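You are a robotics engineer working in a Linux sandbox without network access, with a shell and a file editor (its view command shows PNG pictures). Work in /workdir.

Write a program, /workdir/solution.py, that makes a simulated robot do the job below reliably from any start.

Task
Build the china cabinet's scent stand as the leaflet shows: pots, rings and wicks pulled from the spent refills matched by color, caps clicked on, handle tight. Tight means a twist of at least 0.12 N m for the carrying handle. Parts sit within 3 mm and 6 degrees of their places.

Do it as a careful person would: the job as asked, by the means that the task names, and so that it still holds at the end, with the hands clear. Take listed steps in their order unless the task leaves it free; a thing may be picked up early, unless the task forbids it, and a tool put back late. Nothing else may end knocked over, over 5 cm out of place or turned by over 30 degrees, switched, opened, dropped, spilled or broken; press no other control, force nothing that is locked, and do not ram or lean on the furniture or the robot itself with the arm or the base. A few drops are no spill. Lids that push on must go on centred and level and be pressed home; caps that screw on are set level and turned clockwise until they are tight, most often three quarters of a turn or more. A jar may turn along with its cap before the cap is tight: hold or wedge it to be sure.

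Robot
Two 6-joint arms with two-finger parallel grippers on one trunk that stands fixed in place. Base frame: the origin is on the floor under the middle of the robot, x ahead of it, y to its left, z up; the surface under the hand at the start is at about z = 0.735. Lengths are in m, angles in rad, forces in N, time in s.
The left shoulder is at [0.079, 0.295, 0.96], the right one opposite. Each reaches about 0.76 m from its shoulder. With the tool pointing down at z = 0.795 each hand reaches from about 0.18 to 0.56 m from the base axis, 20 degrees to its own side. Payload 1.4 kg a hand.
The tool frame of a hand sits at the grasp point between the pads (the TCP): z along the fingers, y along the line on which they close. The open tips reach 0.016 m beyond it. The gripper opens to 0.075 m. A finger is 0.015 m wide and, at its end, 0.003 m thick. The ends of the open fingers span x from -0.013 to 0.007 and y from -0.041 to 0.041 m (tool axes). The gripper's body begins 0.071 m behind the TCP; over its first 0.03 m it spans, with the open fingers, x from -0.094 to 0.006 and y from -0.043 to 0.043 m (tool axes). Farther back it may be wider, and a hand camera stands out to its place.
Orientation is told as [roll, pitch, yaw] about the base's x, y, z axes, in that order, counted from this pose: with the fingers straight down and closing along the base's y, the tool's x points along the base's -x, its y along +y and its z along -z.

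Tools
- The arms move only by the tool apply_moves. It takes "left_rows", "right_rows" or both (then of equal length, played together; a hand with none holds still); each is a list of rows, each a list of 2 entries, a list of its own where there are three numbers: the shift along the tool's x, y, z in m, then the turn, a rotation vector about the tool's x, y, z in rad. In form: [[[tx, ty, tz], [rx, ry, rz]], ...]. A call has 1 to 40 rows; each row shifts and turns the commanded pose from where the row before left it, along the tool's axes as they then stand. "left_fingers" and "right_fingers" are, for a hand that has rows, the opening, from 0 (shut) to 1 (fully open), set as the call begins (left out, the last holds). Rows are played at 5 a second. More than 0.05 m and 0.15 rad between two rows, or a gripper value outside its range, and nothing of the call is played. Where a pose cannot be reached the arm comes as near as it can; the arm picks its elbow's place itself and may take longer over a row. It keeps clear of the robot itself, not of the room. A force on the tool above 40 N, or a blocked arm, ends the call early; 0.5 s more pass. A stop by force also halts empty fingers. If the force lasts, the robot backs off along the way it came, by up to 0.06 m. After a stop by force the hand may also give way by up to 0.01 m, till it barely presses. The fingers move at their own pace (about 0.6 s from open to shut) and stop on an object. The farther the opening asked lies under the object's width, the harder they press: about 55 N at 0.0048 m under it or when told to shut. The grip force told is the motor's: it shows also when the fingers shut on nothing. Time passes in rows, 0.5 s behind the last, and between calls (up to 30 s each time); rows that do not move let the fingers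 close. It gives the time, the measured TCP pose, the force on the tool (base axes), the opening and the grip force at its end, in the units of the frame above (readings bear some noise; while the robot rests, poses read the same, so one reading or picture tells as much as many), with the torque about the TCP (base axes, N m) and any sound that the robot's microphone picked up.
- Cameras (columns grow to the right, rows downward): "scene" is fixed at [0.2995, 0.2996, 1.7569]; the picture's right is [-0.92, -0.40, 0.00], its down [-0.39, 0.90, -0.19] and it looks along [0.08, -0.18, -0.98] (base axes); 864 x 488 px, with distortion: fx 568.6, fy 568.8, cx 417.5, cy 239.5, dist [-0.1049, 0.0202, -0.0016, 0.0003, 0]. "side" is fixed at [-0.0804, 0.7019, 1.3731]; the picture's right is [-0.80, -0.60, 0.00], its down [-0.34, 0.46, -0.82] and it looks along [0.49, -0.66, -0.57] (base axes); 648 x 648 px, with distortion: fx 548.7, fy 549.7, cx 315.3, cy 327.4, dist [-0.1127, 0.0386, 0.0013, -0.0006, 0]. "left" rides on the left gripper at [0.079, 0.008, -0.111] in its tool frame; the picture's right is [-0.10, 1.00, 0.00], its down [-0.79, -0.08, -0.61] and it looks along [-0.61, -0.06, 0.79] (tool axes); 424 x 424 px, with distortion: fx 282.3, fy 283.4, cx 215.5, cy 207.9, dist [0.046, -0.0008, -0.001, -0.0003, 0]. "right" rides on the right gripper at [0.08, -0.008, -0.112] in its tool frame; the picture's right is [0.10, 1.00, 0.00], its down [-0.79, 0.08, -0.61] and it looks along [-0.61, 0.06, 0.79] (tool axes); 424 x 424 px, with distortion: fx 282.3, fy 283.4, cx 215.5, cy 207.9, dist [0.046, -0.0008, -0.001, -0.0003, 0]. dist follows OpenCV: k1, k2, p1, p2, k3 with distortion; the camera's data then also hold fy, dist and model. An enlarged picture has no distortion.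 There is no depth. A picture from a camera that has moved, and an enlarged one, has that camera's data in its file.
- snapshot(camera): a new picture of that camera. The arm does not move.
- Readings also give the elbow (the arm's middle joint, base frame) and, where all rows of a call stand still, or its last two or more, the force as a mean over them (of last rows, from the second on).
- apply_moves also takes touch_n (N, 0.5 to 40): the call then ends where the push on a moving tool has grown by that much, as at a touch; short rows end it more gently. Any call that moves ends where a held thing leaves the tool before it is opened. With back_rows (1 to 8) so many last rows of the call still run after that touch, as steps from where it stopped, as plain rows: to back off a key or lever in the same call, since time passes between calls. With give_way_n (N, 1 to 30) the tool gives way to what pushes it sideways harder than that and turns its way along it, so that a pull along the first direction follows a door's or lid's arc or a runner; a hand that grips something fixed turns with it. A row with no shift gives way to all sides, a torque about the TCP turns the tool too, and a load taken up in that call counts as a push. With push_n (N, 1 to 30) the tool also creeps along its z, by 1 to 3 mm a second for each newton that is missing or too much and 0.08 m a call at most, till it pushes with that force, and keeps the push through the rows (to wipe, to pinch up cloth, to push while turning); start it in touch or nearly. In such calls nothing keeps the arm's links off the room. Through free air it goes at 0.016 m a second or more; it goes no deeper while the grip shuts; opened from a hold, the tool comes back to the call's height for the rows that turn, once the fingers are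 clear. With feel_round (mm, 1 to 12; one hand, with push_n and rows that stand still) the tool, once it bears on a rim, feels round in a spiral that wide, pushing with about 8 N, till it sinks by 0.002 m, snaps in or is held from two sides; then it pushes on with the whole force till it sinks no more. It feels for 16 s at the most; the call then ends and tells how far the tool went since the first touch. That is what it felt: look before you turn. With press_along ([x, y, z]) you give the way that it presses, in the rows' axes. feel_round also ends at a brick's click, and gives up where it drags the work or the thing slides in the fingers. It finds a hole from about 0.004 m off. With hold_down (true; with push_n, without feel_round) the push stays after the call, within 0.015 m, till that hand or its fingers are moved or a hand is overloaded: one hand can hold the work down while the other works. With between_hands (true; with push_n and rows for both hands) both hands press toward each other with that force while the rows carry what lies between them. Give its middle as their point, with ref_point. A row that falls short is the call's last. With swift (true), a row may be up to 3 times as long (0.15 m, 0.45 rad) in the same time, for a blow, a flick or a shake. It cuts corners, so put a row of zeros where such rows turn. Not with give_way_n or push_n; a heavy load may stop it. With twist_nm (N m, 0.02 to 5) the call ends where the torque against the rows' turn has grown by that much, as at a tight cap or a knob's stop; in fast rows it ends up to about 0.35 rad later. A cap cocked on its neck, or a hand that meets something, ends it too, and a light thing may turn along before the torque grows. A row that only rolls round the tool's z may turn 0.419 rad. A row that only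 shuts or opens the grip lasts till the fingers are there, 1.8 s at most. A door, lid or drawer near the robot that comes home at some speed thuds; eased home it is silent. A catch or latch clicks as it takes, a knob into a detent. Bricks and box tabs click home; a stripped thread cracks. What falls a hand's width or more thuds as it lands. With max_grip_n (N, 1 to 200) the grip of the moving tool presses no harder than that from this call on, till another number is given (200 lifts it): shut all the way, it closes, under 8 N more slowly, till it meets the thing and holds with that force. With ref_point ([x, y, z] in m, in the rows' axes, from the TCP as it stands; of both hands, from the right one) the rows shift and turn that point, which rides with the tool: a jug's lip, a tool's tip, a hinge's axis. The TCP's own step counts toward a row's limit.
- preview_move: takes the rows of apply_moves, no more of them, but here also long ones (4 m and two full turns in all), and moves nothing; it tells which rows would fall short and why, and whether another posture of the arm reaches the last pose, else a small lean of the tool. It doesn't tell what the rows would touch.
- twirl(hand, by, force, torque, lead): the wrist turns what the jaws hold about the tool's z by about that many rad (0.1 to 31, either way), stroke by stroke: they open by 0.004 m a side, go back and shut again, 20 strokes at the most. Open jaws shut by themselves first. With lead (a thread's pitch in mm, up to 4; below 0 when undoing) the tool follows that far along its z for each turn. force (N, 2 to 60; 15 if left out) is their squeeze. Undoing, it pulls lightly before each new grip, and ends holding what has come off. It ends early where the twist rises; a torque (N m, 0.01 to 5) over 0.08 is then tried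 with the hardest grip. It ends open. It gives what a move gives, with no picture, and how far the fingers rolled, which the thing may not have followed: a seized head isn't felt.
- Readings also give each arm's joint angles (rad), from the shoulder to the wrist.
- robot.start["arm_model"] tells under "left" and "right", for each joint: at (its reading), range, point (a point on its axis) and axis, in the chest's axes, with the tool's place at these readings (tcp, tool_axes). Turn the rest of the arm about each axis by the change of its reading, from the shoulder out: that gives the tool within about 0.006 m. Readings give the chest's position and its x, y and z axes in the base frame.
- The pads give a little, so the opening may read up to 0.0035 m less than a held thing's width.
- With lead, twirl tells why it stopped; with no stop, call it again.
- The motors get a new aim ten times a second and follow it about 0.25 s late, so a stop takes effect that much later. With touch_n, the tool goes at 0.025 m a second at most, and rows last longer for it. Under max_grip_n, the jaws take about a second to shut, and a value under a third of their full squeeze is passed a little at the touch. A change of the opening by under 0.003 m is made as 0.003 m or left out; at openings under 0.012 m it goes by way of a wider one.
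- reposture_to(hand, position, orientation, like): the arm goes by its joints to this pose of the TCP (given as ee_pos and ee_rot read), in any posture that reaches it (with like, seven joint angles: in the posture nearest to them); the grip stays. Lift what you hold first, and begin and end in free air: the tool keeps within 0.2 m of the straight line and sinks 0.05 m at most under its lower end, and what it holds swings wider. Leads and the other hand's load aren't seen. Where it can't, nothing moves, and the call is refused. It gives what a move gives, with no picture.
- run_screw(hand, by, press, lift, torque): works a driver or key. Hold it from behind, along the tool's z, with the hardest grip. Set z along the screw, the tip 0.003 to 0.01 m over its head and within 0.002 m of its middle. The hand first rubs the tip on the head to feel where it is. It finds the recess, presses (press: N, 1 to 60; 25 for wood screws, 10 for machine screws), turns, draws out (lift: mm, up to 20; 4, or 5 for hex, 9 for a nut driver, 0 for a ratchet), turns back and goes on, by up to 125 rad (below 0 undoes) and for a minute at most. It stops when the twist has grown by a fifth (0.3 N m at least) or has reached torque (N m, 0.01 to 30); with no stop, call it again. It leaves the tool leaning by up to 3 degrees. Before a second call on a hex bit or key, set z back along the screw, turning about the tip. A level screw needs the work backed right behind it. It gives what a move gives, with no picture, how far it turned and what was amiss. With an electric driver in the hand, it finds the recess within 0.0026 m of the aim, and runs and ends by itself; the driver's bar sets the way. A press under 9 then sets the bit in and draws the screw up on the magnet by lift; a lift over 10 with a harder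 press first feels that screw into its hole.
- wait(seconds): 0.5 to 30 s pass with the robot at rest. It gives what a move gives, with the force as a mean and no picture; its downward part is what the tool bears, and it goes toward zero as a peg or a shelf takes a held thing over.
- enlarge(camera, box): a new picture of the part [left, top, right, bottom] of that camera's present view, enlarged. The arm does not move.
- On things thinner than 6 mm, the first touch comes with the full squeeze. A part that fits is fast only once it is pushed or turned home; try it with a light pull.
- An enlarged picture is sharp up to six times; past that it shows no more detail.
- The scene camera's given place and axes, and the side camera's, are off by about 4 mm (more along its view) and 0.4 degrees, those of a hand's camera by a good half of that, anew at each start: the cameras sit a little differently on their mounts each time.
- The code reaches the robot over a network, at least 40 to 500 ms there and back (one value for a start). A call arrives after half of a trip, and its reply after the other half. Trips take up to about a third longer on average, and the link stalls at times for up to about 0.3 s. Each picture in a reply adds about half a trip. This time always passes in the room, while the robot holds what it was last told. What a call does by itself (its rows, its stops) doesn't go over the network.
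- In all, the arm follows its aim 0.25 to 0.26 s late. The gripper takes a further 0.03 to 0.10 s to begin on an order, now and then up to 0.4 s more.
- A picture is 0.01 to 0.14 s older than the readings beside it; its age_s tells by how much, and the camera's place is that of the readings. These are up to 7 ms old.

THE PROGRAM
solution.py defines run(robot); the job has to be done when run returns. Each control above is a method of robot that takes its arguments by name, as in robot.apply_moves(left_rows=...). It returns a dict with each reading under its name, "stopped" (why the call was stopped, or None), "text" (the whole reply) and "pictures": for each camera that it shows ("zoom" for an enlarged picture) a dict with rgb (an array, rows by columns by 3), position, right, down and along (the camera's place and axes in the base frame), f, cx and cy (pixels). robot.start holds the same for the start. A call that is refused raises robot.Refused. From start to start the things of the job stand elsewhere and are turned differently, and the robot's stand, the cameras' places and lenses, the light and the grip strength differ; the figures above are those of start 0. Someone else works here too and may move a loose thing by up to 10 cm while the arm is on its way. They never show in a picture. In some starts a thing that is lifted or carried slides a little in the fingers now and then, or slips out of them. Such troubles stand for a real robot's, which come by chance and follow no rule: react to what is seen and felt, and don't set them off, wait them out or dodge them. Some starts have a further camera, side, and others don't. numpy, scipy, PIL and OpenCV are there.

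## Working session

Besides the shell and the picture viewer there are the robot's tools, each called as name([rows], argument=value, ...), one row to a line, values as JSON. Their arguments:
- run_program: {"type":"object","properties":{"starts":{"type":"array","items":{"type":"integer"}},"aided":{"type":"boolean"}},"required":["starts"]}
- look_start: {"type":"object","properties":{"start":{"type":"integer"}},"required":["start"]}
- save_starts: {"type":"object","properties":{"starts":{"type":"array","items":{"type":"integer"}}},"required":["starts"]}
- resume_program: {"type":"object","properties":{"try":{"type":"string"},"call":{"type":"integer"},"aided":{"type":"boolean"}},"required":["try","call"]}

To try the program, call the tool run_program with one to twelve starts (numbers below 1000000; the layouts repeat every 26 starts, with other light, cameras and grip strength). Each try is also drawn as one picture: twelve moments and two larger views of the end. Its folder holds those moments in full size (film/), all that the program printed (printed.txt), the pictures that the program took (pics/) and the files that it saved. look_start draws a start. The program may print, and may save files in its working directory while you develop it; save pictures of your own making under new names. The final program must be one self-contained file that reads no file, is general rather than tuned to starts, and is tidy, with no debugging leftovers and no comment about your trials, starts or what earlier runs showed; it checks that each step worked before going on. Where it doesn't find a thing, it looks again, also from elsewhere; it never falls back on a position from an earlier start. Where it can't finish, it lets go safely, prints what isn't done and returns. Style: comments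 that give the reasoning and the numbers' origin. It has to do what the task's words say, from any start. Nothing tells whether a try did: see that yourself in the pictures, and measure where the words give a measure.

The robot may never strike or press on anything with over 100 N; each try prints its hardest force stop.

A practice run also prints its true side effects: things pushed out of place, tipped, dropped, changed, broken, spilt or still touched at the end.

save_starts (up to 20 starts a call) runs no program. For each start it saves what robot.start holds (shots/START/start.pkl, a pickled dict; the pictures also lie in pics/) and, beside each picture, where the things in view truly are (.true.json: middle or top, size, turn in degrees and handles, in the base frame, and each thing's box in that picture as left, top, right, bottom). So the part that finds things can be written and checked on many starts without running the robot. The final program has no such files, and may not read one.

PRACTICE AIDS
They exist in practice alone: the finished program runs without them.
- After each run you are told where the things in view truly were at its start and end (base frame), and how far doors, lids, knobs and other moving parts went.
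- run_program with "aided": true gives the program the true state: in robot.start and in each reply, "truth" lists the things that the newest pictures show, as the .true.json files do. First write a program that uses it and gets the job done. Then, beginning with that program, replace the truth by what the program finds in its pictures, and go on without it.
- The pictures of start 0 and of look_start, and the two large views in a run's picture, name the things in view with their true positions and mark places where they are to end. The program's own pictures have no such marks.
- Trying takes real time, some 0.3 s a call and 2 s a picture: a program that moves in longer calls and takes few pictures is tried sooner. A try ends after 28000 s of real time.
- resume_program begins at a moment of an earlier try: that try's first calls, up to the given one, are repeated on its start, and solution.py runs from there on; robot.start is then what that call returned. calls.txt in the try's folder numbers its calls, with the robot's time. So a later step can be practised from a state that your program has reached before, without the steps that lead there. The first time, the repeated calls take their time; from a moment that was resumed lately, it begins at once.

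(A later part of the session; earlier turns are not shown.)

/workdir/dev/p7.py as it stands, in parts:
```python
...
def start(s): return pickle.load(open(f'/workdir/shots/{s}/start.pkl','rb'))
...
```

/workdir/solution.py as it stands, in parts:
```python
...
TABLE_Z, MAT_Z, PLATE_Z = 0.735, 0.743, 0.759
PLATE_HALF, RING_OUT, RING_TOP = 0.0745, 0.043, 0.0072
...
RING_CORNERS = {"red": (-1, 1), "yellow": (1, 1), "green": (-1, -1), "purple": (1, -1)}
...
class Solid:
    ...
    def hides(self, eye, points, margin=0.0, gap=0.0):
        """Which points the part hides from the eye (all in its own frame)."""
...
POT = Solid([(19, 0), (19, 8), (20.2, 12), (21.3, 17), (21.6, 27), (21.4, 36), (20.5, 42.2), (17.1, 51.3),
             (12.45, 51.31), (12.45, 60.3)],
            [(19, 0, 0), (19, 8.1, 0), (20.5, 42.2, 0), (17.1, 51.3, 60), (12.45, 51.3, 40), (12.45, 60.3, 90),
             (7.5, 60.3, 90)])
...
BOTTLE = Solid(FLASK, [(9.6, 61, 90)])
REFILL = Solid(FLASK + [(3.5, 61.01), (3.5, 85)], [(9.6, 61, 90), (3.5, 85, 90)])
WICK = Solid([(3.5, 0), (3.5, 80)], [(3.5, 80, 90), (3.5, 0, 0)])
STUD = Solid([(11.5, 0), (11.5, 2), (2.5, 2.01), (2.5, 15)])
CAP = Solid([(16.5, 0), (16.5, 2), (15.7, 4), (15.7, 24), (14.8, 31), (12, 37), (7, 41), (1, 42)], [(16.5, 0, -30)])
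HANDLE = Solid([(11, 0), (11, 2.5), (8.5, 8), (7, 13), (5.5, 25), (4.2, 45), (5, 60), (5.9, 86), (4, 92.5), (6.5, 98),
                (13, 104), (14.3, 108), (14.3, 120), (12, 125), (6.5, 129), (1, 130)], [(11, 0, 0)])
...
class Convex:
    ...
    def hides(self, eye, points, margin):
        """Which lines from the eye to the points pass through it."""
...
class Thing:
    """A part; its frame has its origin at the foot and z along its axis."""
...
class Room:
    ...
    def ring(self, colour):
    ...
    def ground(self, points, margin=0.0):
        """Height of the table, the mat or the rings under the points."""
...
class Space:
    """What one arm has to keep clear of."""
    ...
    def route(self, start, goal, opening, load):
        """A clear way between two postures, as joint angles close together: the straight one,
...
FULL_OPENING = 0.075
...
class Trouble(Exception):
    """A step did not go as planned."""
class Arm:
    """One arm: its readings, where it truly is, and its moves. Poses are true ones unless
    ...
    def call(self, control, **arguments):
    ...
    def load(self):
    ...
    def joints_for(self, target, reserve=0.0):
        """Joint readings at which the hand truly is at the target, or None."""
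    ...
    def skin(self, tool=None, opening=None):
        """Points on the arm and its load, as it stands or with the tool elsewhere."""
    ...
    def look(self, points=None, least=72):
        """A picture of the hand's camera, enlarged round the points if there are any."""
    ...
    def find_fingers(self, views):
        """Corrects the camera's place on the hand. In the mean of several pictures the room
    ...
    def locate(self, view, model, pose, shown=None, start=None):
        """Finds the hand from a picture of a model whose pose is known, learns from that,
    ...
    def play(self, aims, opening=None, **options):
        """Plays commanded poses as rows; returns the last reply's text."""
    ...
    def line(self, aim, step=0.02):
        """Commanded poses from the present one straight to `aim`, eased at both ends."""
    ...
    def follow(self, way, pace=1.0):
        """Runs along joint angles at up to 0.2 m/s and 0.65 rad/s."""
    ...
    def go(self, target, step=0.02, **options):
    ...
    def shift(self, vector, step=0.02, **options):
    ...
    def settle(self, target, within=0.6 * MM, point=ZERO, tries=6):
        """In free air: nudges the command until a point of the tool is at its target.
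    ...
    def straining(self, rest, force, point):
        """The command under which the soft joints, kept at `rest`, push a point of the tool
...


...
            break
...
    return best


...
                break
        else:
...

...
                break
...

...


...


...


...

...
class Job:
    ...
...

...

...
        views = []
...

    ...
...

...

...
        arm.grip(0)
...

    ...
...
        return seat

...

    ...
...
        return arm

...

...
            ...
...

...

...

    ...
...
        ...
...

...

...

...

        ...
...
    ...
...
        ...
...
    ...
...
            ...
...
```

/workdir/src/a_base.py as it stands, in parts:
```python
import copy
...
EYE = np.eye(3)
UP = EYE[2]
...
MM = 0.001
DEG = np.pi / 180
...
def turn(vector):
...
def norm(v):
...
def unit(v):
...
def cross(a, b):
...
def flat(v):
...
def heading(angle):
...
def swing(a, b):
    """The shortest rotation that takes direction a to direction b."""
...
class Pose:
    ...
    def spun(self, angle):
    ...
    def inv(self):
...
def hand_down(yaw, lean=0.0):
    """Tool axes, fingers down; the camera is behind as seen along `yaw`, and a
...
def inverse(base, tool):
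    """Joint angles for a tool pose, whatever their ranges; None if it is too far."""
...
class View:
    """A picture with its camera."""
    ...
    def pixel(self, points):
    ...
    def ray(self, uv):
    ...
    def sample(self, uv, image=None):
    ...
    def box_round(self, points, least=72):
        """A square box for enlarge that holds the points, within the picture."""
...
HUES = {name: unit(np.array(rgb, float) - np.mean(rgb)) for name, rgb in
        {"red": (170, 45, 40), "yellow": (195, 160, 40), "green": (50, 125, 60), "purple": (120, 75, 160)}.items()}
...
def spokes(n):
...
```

```bash
cd /workdir && cat > src/f_job.py <<'EOF'
# ------------------------------------------------------------------- planning

# Where along its axis a part is taken, how wide it is there, and how much wider the fingers open.
GRIPS = {POT: (0.033, 0.043, 0.018), REFILL: (0.080, 0.007, 0.020), WICK: (0.075, 0.007, 0.020),
         BOTTLE: (0.064, 0.019, 0.018), CAP: (0.021, 0.0315, 0.018), HANDLE: (0.114, 0.0286, 0.020)}
STAND_OFF = 0.055  # the hand looks from this far before it goes in, and leaves as far
LIFT = 0.04
SPINS = np.arange(0, 360, 12) * DEG
LEANS = np.array([0, 10, 20, 27, 33, 39, 45, 52, -12, -25]) * DEG
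NOTHING = (np.inf, None)


def grip_pose(solid, lean, inset=0.0):
    """The tool in a part's frame. A lean about the closing line keeps the pads flat on it."""
    return Pose(UP * GRIPS[solid][0], hand_down(0, lean)).back(inset)


def opening_for(solid):
    return sum(GRIPS[solid][1:])


def cheapest(options, surcharge):
    """The best of (cost, item) pairs, once a slow, non-negative surcharge is added."""
    best = NOTHING
    for cost, item in sorted(options, key=lambda option: option[0]):
        if cost >= best[0]:
            break
        more, result = surcharge(item)
        if cost + more < best[0]:
            best = cost + more, result
    return best


def narrowness(gap, least=3 * MM):
    return np.inf if gap < least else 2 * (max(0.013 - gap, 0) / 0.01) ** 2


def best_spin(space, options, least=3 * MM):
    """Options are (cost, result, stations), a station being (tool, opening, load)."""
    reachable = []
    for cost, result, stations in options:
        postures = []
        for tool, _, _ in stations:
            postures.append(space.arm.joints_for(tool, 0.02))
            if postures[-1] is None:
                break
        else:
            reachable.append((cost + max(map(awkwardness, postures)), (result, postures, stations)))

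    def surcharge(item):
        result, postures, stations = item
        gap = Space.FAR
        for q, station in zip(postures, stations):
            gap = min(gap, space.gap(q, *station))
            if gap < least:
                break
        return narrowness(gap, least), result

    return cheapest(reachable, surcharge)


def plan_pick(space, thing, grip, spins=SPINS):
    """The cost of the best way round to take a thing, and that tool pose."""
    opening, options = opening_for(thing.solid), []
    for spin in spins:
        tool = thing.pose.spun(spin) @ grip
        slant = abs(tool.R[2, 1])  # fingers that close on a slant roll a lying thing away
        if slant < 0.5 and tool.z[2] < -0.3:
            options.append((3 * slant ** 2, tool, [(tool.back(d), opening, None) for d in (0, 0.02, STAND_OFF)]
                            + [(tool + UP * LIFT, GRIPS[thing.solid][1], None)]))
    return best_spin(space, options)


def plan_place(space, solid, held, seat, hover, spins=SPINS):
    """The same for setting a held thing straight down on a seat."""
    width, options = GRIPS[solid][1], []
    for spin in spins:
        tool = seat.spun(spin) @ held.inv()
        slant = abs(tool.R[2, 1])
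        if slant < 0.5 and tool.z[2] < -0.3:
            options.append((3 * slant ** 2, tool, [(tool.back(d), width + 0.012, None) for d in (0, 0.02, STAND_OFF)]
                            + [(tool + UP * hover, width, (solid, held))]))
    return best_spin(space, options)


# -------------------------------------------------------------------- the job

WICK_IN_REFILL = 0.005  # the wick's foot over the bottle's
CAP_ON_POT = 0.0513  # the pot's shoulder


class Job:
    def __init__(self, robot):
        self.robot = robot
        self.arms = Arm(robot, "left"), Arm(robot, "right")
        self.arms[0].other, self.arms[1].other = self.arms[::-1]
        self.room = Room()
        self.eyes = Eyes(robot, self.room, self.arms)

    # ---- getting about

    def travel(self, arm, target, opening=None, pace=1.0):
        goal = arm.joints_for(target) if isinstance(target, Pose) else target
        if goal is None:
            raise Trouble(f"out of the {arm.name} arm's reach")
        if opening is not None and opening < arm.width - 0.004:
            arm.grip(opening)
        way = Space(self.room, arm).route(arm.q, goal, arm.width, arm.load)
        if way is None:
            raise Trouble(f"no clear way for the {arm.name} arm")
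        arm.follow(way, pace * (0.75 if arm.thing else 1))
        if opening is not None and opening > arm.width + 0.004:
            arm.grip(opening)

    def park(self, arm):
        """Out to its own side: clear of the other arm and of the scene camera's view."""
        rest = np.array([1.0 * arm.side, -0.25, 2.1, 1.2, 0, 0])
        if np.abs(arm.q - rest).max() > 0.15:
            self.travel(arm, rest)

    def calibrate(self, arm):
        """Six looks at the bare stand, with the wrist turned differently each time."""
        out = np.arctan2(*(self.room.stand.p - arm.base)[[1, 0]])
        views = []
        for yaw, lean, back in ((0, 0.15, 0.06), (0.9, 0, 0.09), (1.5, 0.1, 0.1), (0, 0.55, 0.12), (-0.9, 0, 0.09),
                                (-1.5, 0.1, 0.1)):
            R = turn(heading(out + np.pi / 2) * -lean) @ hand_down(out + yaw)
            places = [Pose(self.room.stand.p - heading(out) * (back + more) + UP * 0.17, R) for more in np.arange(0, 0.2, 0.02)]
            self.travel(arm, next(place for place in places if arm.joints_for(place, 0.03) is not None), FULL_OPENING)
            views.append(arm.look())
            if len(views) in (1, 3):
                arm.find_fingers(views)
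            arm.locate(views[-1], stand_edges, self.room.stand, start=lambda v, p: ring_shift(v, self.room.stand, p))

    # ---- taking and setting down

    def plan_transfer(self, thing, grips, place):
        """The arm and grip that suit both ends best; place(arm, held) prices the far end."""
        options = []
        for arm in self.arms:
            space = Space(self.room, arm, other=False)
            for cost, grip in grips:
                more, tool = plan_pick(space, thing, grip)
                options.append((cost + more, (arm, grip, tool)))
        return cheapest(options, lambda item: (place(item[0], item[1].inv())[0], item))

    def pick(self, arm, thing, tool):
        self.park(arm.other)
        grip, opening = thing.pose.inv() @ tool, opening_for(thing.solid)
        self.travel(arm, tool.back(STAND_OFF), opening)
        if not self.eyes.inspect(arm, thing):
            raise Trouble("it is not where it was")
        tool = thing.pose @ grip
        arm.go(tool.back(0.025))
        arm.go(tool, 0.01)
        arm.settle(tool, 1.0 * MM, tries=3)
        self.clasp(arm, thing)
        self.room.loose.remove(thing)
        arm.shift(UP * LIFT, 0.012)
        if not self.eyes.in_hand(arm):
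            raise Trouble("it is not in the hand")

    def clasp(self, arm, thing, width=None):
        width = width or GRIPS[thing.solid][1]
        held = arm.pose.inv() @ thing.pose
        arm.grip(0)
        if not width - 0.005 < arm.width < width + 0.003:
            raise Trouble(f"the fingers shut to {arm.width / MM:.1f} mm")
        # The pads have brought its axis midway between them.
        held = Pose(held.p, swing(held.z, held.z * [1, 0, 1]) @ held.R)
        arm.thing, arm.held = thing, Pose(held.p * [1, 0, 1], held.R)

    def let_go(self, arm, among):
        thing, arm.thing = arm.thing, None
        thing.pose = arm.pose @ arm.held
        among.append(thing)
        arm.grip(min(arm.width + 0.013, FULL_OPENING))
        arm.shift(-STAND_OFF * arm.pose.z, 0.015)
        return thing

    def hover(self, arm, seat, height, without=(), spins=SPINS):
        """Brings the held thing over a seat; returns the seat, spun as the hand has it."""
        space = Space(self.room, arm, without)
        _, tool = plan_place(space, arm.thing.solid, arm.held, seat, height, spins)
        if tool is None:
            raise Trouble("no room for the hand at its place")
        seat = tool @ arm.held
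        self.travel(arm, tool + UP * height)
        return seat

    def lower(self, arm, seat, heights):
        """Lowers the held thing step by step, steering its foot on to the seat's axis."""
        foot = arm.held.p
        arm.go((seat + UP * heights[0]) @ arm.held.inv(), 0.01)
        arm.settle((seat + UP * heights[0]) @ arm.held.inv(), point=foot)
        level = arm.pose(foot)[2] - seat.p[2]
        for height in heights[1:]:
            arm.shift(0.5 * flat(seat.p - arm.pose(foot)) + UP * (height - level), 0.006)
            level = height
        return arm.pose(foot)[2] - seat.p[2]

    def set_down(self, arm, seat, spins=SPINS):
        seat = self.hover(arm, seat, 0.03, spins=spins)
        self.eyes.in_hand(arm)
        tool = seat @ arm.held.inv()
        arm.go(tool + UP * 0.008, 0.01)
        arm.go(tool + UP * -0.004, 0.004)
        thing = self.let_go(arm, self.room.loose)
        thing.pose = seat
        return thing

    # ---- the leaflet's steps

    def find(self, among, solid, colour=None):
        return next((t for t in among if t.solid is solid and colour in (None, t.colour)), None)

    def fetch(self, thing, seat, hover, without=(), solid=None, best=0.3):
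        """Picks an upright thing up in the way that suits its seat."""
        spaces = {arm: Space(self.room, arm, [thing, *without], other=False) for arm in self.arms}
        grips = [(1.5 * (lean - best) ** 2, grip_pose(thing.solid, lean)) for lean in LEANS]
        _, plan = self.plan_transfer(thing, grips, lambda arm, held: plan_place(spaces[arm], thing.solid, held, seat, hover))
        if plan is None:
            raise Trouble("no grip suits both its place and its seat")
        arm, _, tool = plan
        self.pick(arm, thing, tool)
        return arm

    def seat_pot(self, colour):
        pot = self.find(self.room.loose, POT, colour)
        arm = self.fetch(pot, self.room.ring(colour), 0.03)
        seat = self.hover(arm, self.room.ring(colour), 0.03)
        self.eyes.sight_stand(arm)
        self.eyes.in_hand(arm)
        print("pot rests", self.lower(arm, seat, np.array([11, 7, 3, -5]) * MM))
        self.let_go(arm, self.room.built).pose = seat

    def plan_meeting(self, arm, helper):
        """Where the helper takes the bottle's body, level from the far side, while the other
        hand holds it from above. Leaning the bottle a little spares both wrists."""
        spaces = {a: Space(self.room, a, other=False) for a in self.arms}
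        side_grip, options = Pose(UP * 0.018, hand_down(np.pi, np.pi / 2)), []
        facing = arm.held.inv().R[:, 1]
        for x, y, z, yaw, tilt in product((0.3, 0.35, 0.4), (-0.08, 0, 0.08), (0.88, 0.91, 0.94), (75, 90, 105), (0, 15, 30)):
            bottle = Pose([x, y, z], turn(UP * -arm.side * yaw * DEG) @ turn([0, -tilt * DEG, 0]))
            mine = bottle.spun(np.pi / 2 - np.arctan2(facing[1], facing[0])) @ arm.held.inv()
            theirs = bottle @ side_grip
            stations = [(arm, mine, 0.04, arm.load), (arm, mine + 0.085 * bottle.z, 0.04, None),
                        (helper, theirs, 0.065, None), (helper, theirs.back(STAND_OFF), 0.065, None)]
            postures = [a.joints_for(tool, 0.05) for a, tool, _, _ in stations]
            if all(q is not None for q in postures):
                options.append((sum(map(awkwardness, postures)) / 2 + (tilt * DEG) ** 2, (postures, stations)))

        def surcharge(item):
            gap = min(spaces[s[0]].gap(q, *s[1:]) for q, s in zip(*item))
            return narrowness(gap - 0.015), (item[1][0][1], item[1][2][1])

        return cheapest(options, surcharge)[1]

    def move_wick(self, colour):
        refill, pot = self.find(self.room.loose, REFILL, colour), self.find(self.room.built, POT, colour)
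        home = refill.pose
        arm = self.fetch(refill, pot.pose, 0.07, [pot], best=0.4)
        helper = arm.other
        mine, theirs = self.plan_meeting(arm, helper)
        side_grip = (mine @ arm.held).inv() @ theirs
        self.travel(arm, mine)
        refill.pose = arm.pose @ arm.held
        self.travel(helper, (refill.pose @ side_grip).back(STAND_OFF), 0.065)
        self.eyes.inspect(helper, refill)
        helper.go(refill.pose @ side_grip, 0.012)
        helper.settle(refill.pose @ side_grip, 1.0 * MM, tries=3)
        self.clasp(helper, refill, 0.0414)
        print(arm.shift(0.085 * refill.pose.z, 0.006)[-60:])
        arm.thing, arm.held = Thing(WICK, refill.pose, colour), arm.held @ Pose(UP * WICK_IN_REFILL)
        neck_grip = arm.held.inv()
        refill.solid = BOTTLE
        self.eyes.in_hand(arm)
        meeting = helper.q
        self.travel(helper, meeting + [0.8 * helper.side, -0.2, 0, 0, 0, 0])
        self.insert_wick(arm, pot)
        # hand the bottle back
        self.travel(arm, mine.back(STAND_OFF) + UP * 0.02, opening_for(BOTTLE))
        self.travel(helper, meeting)
        self.eyes.in_hand(helper)
        refill.pose = helper.pose @ helper.held
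        tool = refill.pose @ Pose(UP * GRIPS[BOTTLE][0], neck_grip.R)
        arm.go(tool.back(STAND_OFF))
        grip = refill.pose.inv() @ tool
        self.eyes.inspect(arm, refill)
        arm.go(refill.pose @ grip, 0.012)
        arm.settle(refill.pose @ grip, 1.0 * MM, tries=3)
        self.clasp(arm, refill)
        helper.thing = None
        helper.grip(0.065)
        helper.shift(-STAND_OFF * helper.pose.z)
        self.set_down(arm, home, np.array([0, -8, 8]) * DEG)

    def insert_wick(self, arm, pot):
        seat = self.hover(arm, pot.pose + UP * WICK_IN_REFILL, 0.07, [pot])
        self.eyes.sight_stand(arm)
        self.eyes.in_hand(arm)
        print("wick rests", self.lower(arm, seat, np.array([60, 54, 48, 38, 24, 10, 3]) * MM))
        self.press(arm, 12)
        self.let_go(arm, self.room.built).pose = seat

    def free_spots(self, thing):
        """Places on the mat well clear of everything, the handiest first."""
        others = np.vstack([t.pose(t.solid.skin[::4]) for t in self.room.things if t is not thing])[:, :2]
        spots = self.room.mat([(x, y, 0) for x in np.arange(-0.12, 0.1, 0.03) for y in np.arange(-0.36, 0.361, 0.03)])
        spots = spots[self.room.ground(spots, 0.035) == MAT_Z]
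        clear = cdist(spots[:, :2], others).min(1)
        return [(3 * max(0.09 - c, 0) + 0.3 * norm(spot - thing.middle), spot) for spot, c in zip(spots, clear) if c > 0.045]

    def stand_up(self, thing):
        """Turns a lying thing upright: the hand takes it leaning one way and sets it down leaning the other."""
        spaces = {arm: Space(self.room, arm, [thing], other=False) for arm in self.arms}
        spots = self.free_spots(thing)

        def place(arm, held):
            def try_spot(spot):
                cost, tool = plan_place(spaces[arm], thing.solid, held, Pose(spot), 0.03)
                return cost, spot

            return cheapest([(cost + 3 * abs(norm(flat(spot - arm.base)) - 0.42), spot) for cost, spot in spots], try_spot)

        grips = [(0, grip_pose(thing.solid, lean * DEG, 0.007)) for lean in (50, -40)]
        _, plan = self.plan_transfer(thing, grips, place)
        if plan is None:
            raise Trouble("can't stand it up")
        arm, _, tool = plan
        self.pick(arm, thing, tool)
        self.set_down(arm, Pose(place(arm, arm.held)[1]))

    def cap_pot(self, colour, cap):
        pot, wick = (self.find(self.room.built, solid, colour) for solid in (POT, WICK))
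        if not cap.upright:
            self.stand_up(cap)
        seat = pot.pose + UP * CAP_ON_POT
        arm = self.fetch(cap, seat, 0.045, [pot, wick], best=0.15)
        seat = self.hover(arm, seat, 0.045, [pot, wick])
        self.eyes.sight_stand(arm)
        self.eyes.in_hand(arm)
        print("cap rests", self.lower(arm, seat, np.array([13, 10, 7, 4, 0]) * MM))
        self.press(arm, 30)
        self.let_go(arm, self.room.built).pose = seat

    def press(self, arm, most):
        rest = arm.aim
        for force in np.arange(4, most + 1, 4.0):
            text = arm.play(arm.line(arm.straining(rest, -UP * force, arm.held.p), 0.006))
            st(arm, f"press {force} foot {arm.pose(arm.held.p)} tilt {(arm.pose @ arm.held).z}");jl(arm)
            if "click" in text:
                break
        arm.play(arm.line(rest, 0.01))
EOF
cat > src/e_sight.py <<'EOF'
def ring_shift(view, stand, pivot, span=40):
    """First guess for a hand not yet calibrated: the turn about the camera that best lays
    the rings of the model on their colours. 40 px are 8 degrees."""
    steps = np.arange(-span, span + 1, 2.0)
    shifts = np.stack(np.meshgrid(steps, steps), -1).reshape(-1, 2)
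    blurred, score = cv2.GaussianBlur(view.smooth, (0, 0), 2.5), 0
    for colour, corner in RING_CORNERS.items():
        hue = np.clip(blurred @ HUES[colour].astype(np.float32), 0, 40)
        for radius, sign in ((0.022, 1), (0.010, -1)):
            uv = view.pixel(stand(np.r_[corner, 0] * RING_OUT + radius * spokes(16) + 0.005 * UP))
            score = score + sign * view.sample(uv[None] + shifts[:, None], hue).sum(1)
    rotation = cross(unit(stand.p - view.pose.p), view.ray(view.pixel(stand.p) + shifts[np.argmax(score)]))
    return np.r_[cross(rotation, pivot - view.pose.p), rotation]


class Eyes:
    def __init__(self, robot, room, arms):
        self.robot, self.room, self.arms = robot, room, arms

    def unhidden(self, arm, but=None):
        """A test for Fit: which points neither the hand nor any other part hides."""
        parts = [(t.solid, t.pose) for t in self.room.things if t is not but]
        parts += [(a.thing.solid, a.pose @ a.held) for a in self.arms if a.thing and a.thing is not but]

        def shown(view, points):
            hidden = arm.hides(view, points)
            for solid, pose in parts:
                hidden |= solid.hides(pose.inv()(view.pose.p), pose.inv()(points), MM)
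            return ~hidden

        return shown

    def sight_stand(self, arm):
        view = arm.locate(arm.look(), stand_edges, self.room.stand, self.unhidden(arm))
        print("stand", view is not None, arm.local * 1e3)
        keep("stand", view)
        return view


EOF
sed -i 's/^import copy$/import copy\nfrom itertools import product/' src/a_base.py
cat > dev/xb.py <<'EOF'

import pickle,time
np.set_printoptions(precision=4,suppress=True,linewidth=200)
LOG=[]
SOLIDS=dict(POT=POT,BOTTLE=BOTTLE,REFILL=REFILL,WICK=WICK,CAP=CAP,HANDLE=HANDLE,STUD=STUD)
def sname(s): return [k for k,v in SOLIDS.items() if v is s][0]
class Pk(pickle.Pickler):
    def persistent_id(s,o): return sname(o) if isinstance(o,Solid) else None
class Un(pickle.Unpickler):
    def persistent_load(s,k): return SOLIDS[k]
class Proxy:
    def __init__(s,robot): s.r=robot;s.n=0;s.start=robot.start;s.Refused=robot.Refused;s.last=None
    def __getattr__(s,k):
        if k.startswith('__') or k=='r': raise AttributeError(k)
        f=getattr(s.r,k)
        def g(**kw):
            s.n+=1;s.last=f(**kw)
            return s.last
        return g
    def __getstate__(s): return dict(n=s.n,start=s.start,last=None)
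def ckpt(name,job):
    job.arms[0].call('wait',seconds=0.5)
    with open(f'ck_{name}.pkl','wb') as f: Pk(f).dump(job)
    print('CKPT',name,'call',job.robot.n,'t',job.arms[0].reply['t'],'cpu',round(time.process_time()))
def restore(run,name,robot):
    import glob
    job=Un(open(glob.glob(f'/workdir/runs/{run}*/ck_{name}.pkl')[0],'rb')).load();job.robot.r=robot.r;job.robot.Refused=robot.Refused;return job
def PR(p): return None if p is None else (p.p.copy(),p.R.copy())
def keep(tag,view,**k):
    if view is None: return None
    LOG.append(dict(tag=tag,rgb=view.rgb,p=view.pose.p,R=view.pose.R,f=view.f,c=view.centre,dist=view.dist,**k));return view
def save(): pickle.dump(LOG,open('log.pkl','wb'))
def find(r,name): return [t for t in r['truth'] if name in t['name']]
def tr(robot,*names,cam='side'):
    r=robot.snapshot(camera=cam);return [(t['name'][:12],t['centre'],t['tilt'],t['yaw']) for name in names for t in find(r,name)]
def st(a,tag,why=None):
    extra=[l for l in a.reply['text'].split('\n') if not l.startswith(('left_','right_','chest','t:','left joints','right joints'))]
    print(tag,'t',a.reply['t'],'lag',np.round((a.aim.p-a.read.p)*1e3,1),'F',np.round(a.force,1),'T',a.torque,'w',a.width,a.reply[a.name+'_gripper_force'],'|',' ; '.join(extra)[:400])
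def ball(P,r): return np.array(P)+r*np.vstack([EYE,-EYE])
def fixed_zoom(robot,cam,P,rad,tag):
    v=View(robot.start['pictures'][cam]);P=np.array(P);r=robot.enlarge(camera=cam,box=v.box_round(ball(P,rad),60));return keep(tag,View(r['pictures']['zoom']),truth=r.get('truth'))
def jl(a,tag=''):
    LOG.append(dict(tag='joint',name=a.name,note=tag,qa=inverse(a.base,a.aim),q=a.q,F=a.force,T=a.torque,base=a.base,read=PR(a.read),aim=PR(a.aim)))
def run(robot):
    import sys,types,os
    m=types.ModuleType(Proxy.__module__);m.__dict__.update(globals());sys.modules[Proxy.__module__]=m
    try: main(Proxy(robot))
    finally: save()
EOF
cat > dev/aid.py <<'EOF'
FLAVOUR=dict(red='cherry',yellow='lemon',green='pine',purple='lilac')
def tname(t): return {POT:f'{t.colour} scent',REFILL:FLAVOUR.get(t.colour),BOTTLE:FLAVOUR.get(t.colour),WICK:f'{t.colour} wick',CAP:'cap',HANDLE:'handle'}[t.solid]
def truth_pose(d,solid):
    R=EYE if d['tilt']<45 else turn(UP*d['yaw']*DEG)@turn([0,np.pi/2,0])
    h=0.061 if solid is REFILL else solid.height
    return Pose(np.array(d['centre'])-R[:,2]*h/2,R)
def state(eyes,arm): return dict(arm=arm.name,tool=PR(arm.pose),width=arm.width,truth=eyes.robot.last.get('truth'),stand=PR(eyes.room.stand),mat=PR(eyes.room.mat),
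    things=[(sname(t.solid),t.colour,PR(t.pose)) for t in eyes.room.things],other=(PR(arm.other.pose),arm.other.width))
class Aided(Eyes):
    def survey(self):
        room=self.room;T={}
        for r in(self.robot.start,self.robot.snapshot(camera='scene')):
            for d in r['truth']:
                if not any(d['name']==e['name'] and norm(np.subtract(d['centre'],e['centre']))<0.028 for e in T.values()): T[len(T)]=d
        T=dict(truth=list(T.values()));hd=find(T,'handle')[0]['centre']
        room.stand=Pose([hd[0]-0.135,hd[1],PLATE_Z]);room.mat=Pose([hd[0]-0.115,hd[1],MAT_Z])
        for solid,colour in [(s,c) for s in(POT,REFILL) for c in HUES]+[(CAP,None),(HANDLE,None)]:
            t=Thing(solid,None,colour)
            for d in find(T,tname(t)): room.loose.append(Thing(solid,truth_pose(d,solid),colour))
        print(len(room.loose),'things')
    def inspect(self,arm,t):
        v=arm.look(ball(t.middle,t.solid.height/2+0.02));keep('inspect',v,kind=sname(t.solid),colour=t.colour,guess=PR(t.pose),**state(self,arm))
        h=0.061 if t.solid is REFILL else t.solid.height;mid=t.pose(UP*h/2)
        D=sorted(find(self.robot.last,tname(t)),key=lambda d:norm(d['centre']-mid))
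        if not D: print('not seen');return True
        t.pose=t.pose+(D[0]['centre']-mid);print('inspect',tname(t),(D[0]['centre']-mid)*1e3,D[0]['tilt'])
        return norm(D[0]['centre']-mid)<0.015
    def in_hand(self,arm):
        t=arm.thing;P=arm.pose@arm.held;h=0.061 if t.solid is REFILL else t.solid.height;mid=P(UP*h/2)
        v=arm.look(ball(P(UP*t.solid.height/2),t.solid.height/2+0.012));keep('held',v,kind=sname(t.solid),colour=t.colour,guess=PR(P),**state(self,arm))
        D=sorted(find(self.robot.last,tname(t)),key=lambda d:norm(d['centre']-mid))
        if D: print('held',tname(t),(D[0]['centre']-mid)*1e3,D[0]['tilt'],'model tilt',round(np.arccos(P.z[2])/DEG,1),'w',arm.width,'lean',round(np.arccos(-arm.held.z[2])/DEG))
        return True
def again(f,*a):
    for i in range(2):
        try: return f(*a)
        except Trouble as e:
            print('TROUBLE',e)
            if 'not where' not in str(e) or i: raise
EOF
cat > dev/b.sh <<'EOF'
#!/bin/bash
# experiment build: library + helpers + given experiment files
cd /workdir; cat src/[a-f]_*.py dev/xb.py $(for f in "$@"; do echo dev/$f; done) > solution.py; python3 -m py_compile solution.py
EOF
cat > dev/e10.py <<'EOF'
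def main(robot):
    job=Job(robot);job.eyes.__class__=Aided;job.eyes.survey();L,R=job.arms
    job.park(L);job.calibrate(R);job.park(R);job.calibrate(L);ckpt('cal',job)
    for c in('yellow','purple','red','green'): again(job.seat_pot,c);print(tr(robot,c+' scent'),job.room.ring(c).p)
    ckpt('pots',job)
    again(job.move_wick,'yellow');print(tr(robot,'yellow','lemon'));ckpt('wick',job)
    cap=[t for t in job.room.loose if t.solid is CAP][0]
    again(job.cap_pot,'yellow',cap);print(tr(robot,'yellow','cap'));ckpt('cap',job)
    fixed_zoom(robot,'side',job.room.stand.p+UP*.04,0.1,'end')
EOF
dev/b.sh aid.py e10.py
```

```text
(no output)
```

run_program(starts=[5], aided=true)

```text
start 5: the program crashed; ended at 135 s after 86 calls; force stops 0; side effects: none; picture: runs/014_start5/film.png
truly, at the start (base frame, m): yellow scent pot middle [0.368, -0.119, 0.773], turned 162.0 degrees; yellow wick middle [0.365, 0.282, 0.788], turned -99.0 degrees; purple scent pot middle [0.337, 0.189, 0.773], turned 101.0 degrees; purple wick middle [0.365, -0.188, 0.788], turned -93.0 degrees; red scent pot middle [0.473, -0.069, 0.773], turned -84.0 degrees; red wick middle [0.44, 0.377, 0.788], turned -87.0 degrees; green scent pot middle [0.434, 0.17, 0.773], turned 146.0 degrees; green wick middle [0.44, -0.283, 0.788], turned -81.0 degrees; pierced cap middle [0.497, 0.189, 0.759], turned 103.0 degrees; pierced cap middle [0.606, -0.034, 0.759], turned 100.0 degrees; pierced cap middle [0.58, 0.276, 0.759], turned 156.0 degrees; pierced cap middle [0.552, -0.176, 0.759], turned -153.0 degrees; carrying handle middle [0.565, 0.047, 0.808], turned 0.0 degrees; lilac refill bottle middle [0.365, -0.188, 0.773], turned -93.0 degrees; cherry refill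 bottle middle [0.44, 0.377, 0.773], turned -87.0 degrees; lemon refill bottle middle [0.365, 0.282, 0.773], turned -99.0 degrees
truly, at the end (base frame, m): yellow scent pot middle [0.473, 0.09, 0.789], turned -161.0 degrees; yellow wick middle [0.365, 0.282, 0.788], turned -99.0 degrees; purple scent pot middle [0.474, 0.004, 0.789], turned 53.0 degrees; purple wick middle [0.365, -0.188, 0.788], turned -93.0 degrees; red scent pot middle [0.468, -0.071, 0.773], turned -89.0 degrees; red wick middle [0.44, 0.377, 0.788], turned -87.0 degrees; green scent pot middle [0.434, 0.17, 0.773], turned 146.0 degrees; green wick middle [0.44, -0.283, 0.788], turned -81.0 degrees; pierced cap middle [0.492, 0.188, 0.759], turned -168.0 degrees; pierced cap middle [0.601, -0.035, 0.759], turned -172.0 degrees; pierced cap middle [0.58, 0.275, 0.759], turned -121.0 degrees; pierced cap middle [0.552, -0.175, 0.759], turned 123.0 degrees; carrying handle middle [0.565, 0.047, 0.808], turned 0.0 degrees; marble scent stand middle [0.43, 0.047, 0.758], turned -90.0 degrees; grey baize board middle [0.45, 0.047, 0.745], turned -90.0 degrees; lilac refill bottle middle [0.365, -0.188, 0.773], turned -93.0 degrees
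12 things
CKPT cal call 28 t 52.3 cpu 1
inspect yellow scent [0. 0. 0.] 0
held yellow scent [-0.1156  0.3855  0.4065] 2 model tilt 1.8 w 0.042 lean 52
stand True [-0.6008 -0.6119 -0.5819  2.2137  0.8464 -2.6263]
held yellow scent [ 1.1169 -0.4723  4.9076] 1 model tilt 1.4 w 0.042 lean 52
pot rests 0.0008995836944752922
[('yellow scent', [0.473, 0.09, 0.789], 0, -161.0)] [0.473 0.09  0.759]
inspect purple scent [0. 0. 0.] 0
held purple scent [ 1.1165 -1.1112 -0.3463] 2 model tilt 1.7 w 0.0411 lean 52
stand True [-0.5548  0.6    -0.5335 -2.6967  0.2938  1.6172]
held purple scent [-0.9371  0.0977  3.5145] 1 model tilt 1.3 w 0.0411 lean 52
pot rests 0.0020524258895657788
[('purple scent', [0.474, 0.004, 0.789], 0, 53.0)] [0.473 0.004 0.759]
inspect red scent [0. 0. 0.] 0
TROUBLE the right arm stopped: stopped in row 4 (right hand): the held thing left the tool; the commanded pose is now the measured one
Traceback (most recent call last):
  File "solution.py", line 1246, in run
    try: main(Proxy(robot))
         ~~~~^^^^^^^^^^^^^^
  File "solution.py", line 1290, in main
    for c in('yellow','purple','red','green'): again(job.seat_pot,c);print(tr(robot,c+' scent'),job.room.ring(c).p)
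                                               ~~~~~^^^^^^^^^^^^^^^^
  File "solution.py", line 1283, in again
    try: return f(*a)
                ~^^^^
  File "solution.py", line 1075, in seat_pot
    arm = self.fetch(pot, self.room.ring(colour), 0.03)
  File "solution.py", line 1070, in fetch
    self.pick(arm, thing, tool)
    ~~~~~~~~~^^^^^^^^^^^^^^^^^^
  File "solution.py", line 1004, in pick
    arm.shift(UP * LIFT, 0.012)
    ~~~~~~~~~^^^^^^^^^^^^^^^^^^
  File "solution.py", line 784, in shift
    return self.play(self.line(self.aim + vector, step), **options)
           ~~~~~~~~~^^^^^^^^^^^^^^^^^^^^^^^^^^^^^^^^^^^^^^^^^^^^^^^
  File "solution.py", line 755, in play
    raise Trouble(f"the {self.name} arm stopped: {reply['stopped'] or 'out of reach'}")
<run_path>.Trouble: the right arm stopped: stopped in row 4 (right hand): the held thing left the tool; the commanded pose is now the measured one
```

```bash
cd /workdir && python3 dev/show.py - 5 0.85; tail -8 runs/014_start5/calls.txt; python3 - <<'EOF'
exec(open('/workdir/dev/ov.py').read())
for l in load('014','inspect','held'):
    T=Pose(*l['tool']);print(l['tag'],l['arm'],T.p,'lean',np.arccos(-T.z[2])/DEG,'az',np.arctan2(T.z[1],T.z[0])/DEG,l['width'])
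EOF
```

```text
79 126.3 s apply_moves
80 127.5 s apply_moves
81 127.8 s enlarge
82 129.2 s apply_moves
83 130.6 s apply_moves
84 131.7 s apply_moves
85 133.4 s apply_moves
86 135.2 s apply_moves
inspect left [ 0.3409 -0.0865  0.8109] lean 52.200742294362236 az -48.1227019526449 0.0611
held left [ 0.3648 -0.1142  0.8052] lean 50.32690386609528 az -47.963718376664 0.042
held left [0.4679 0.0922 0.8147] lean 50.74998194369091 az -12.438959685421217 0.042
inspect right [0.3161 0.1512 0.8113] lean 52.022343825409756 az 59.87899678871525 0.0611
held right [0.3348 0.185  0.8031] lean 50.42621566283561 az 59.8728263244996 0.0411
held right [0.4678 0.0019 0.8183] lean 50.906616252195576 az 12.027480741658936 0.0411
inspect right [ 0.4291 -0.067   0.8097] lean 51.97115585973043 az 0.20274989714712416 0.0611
```

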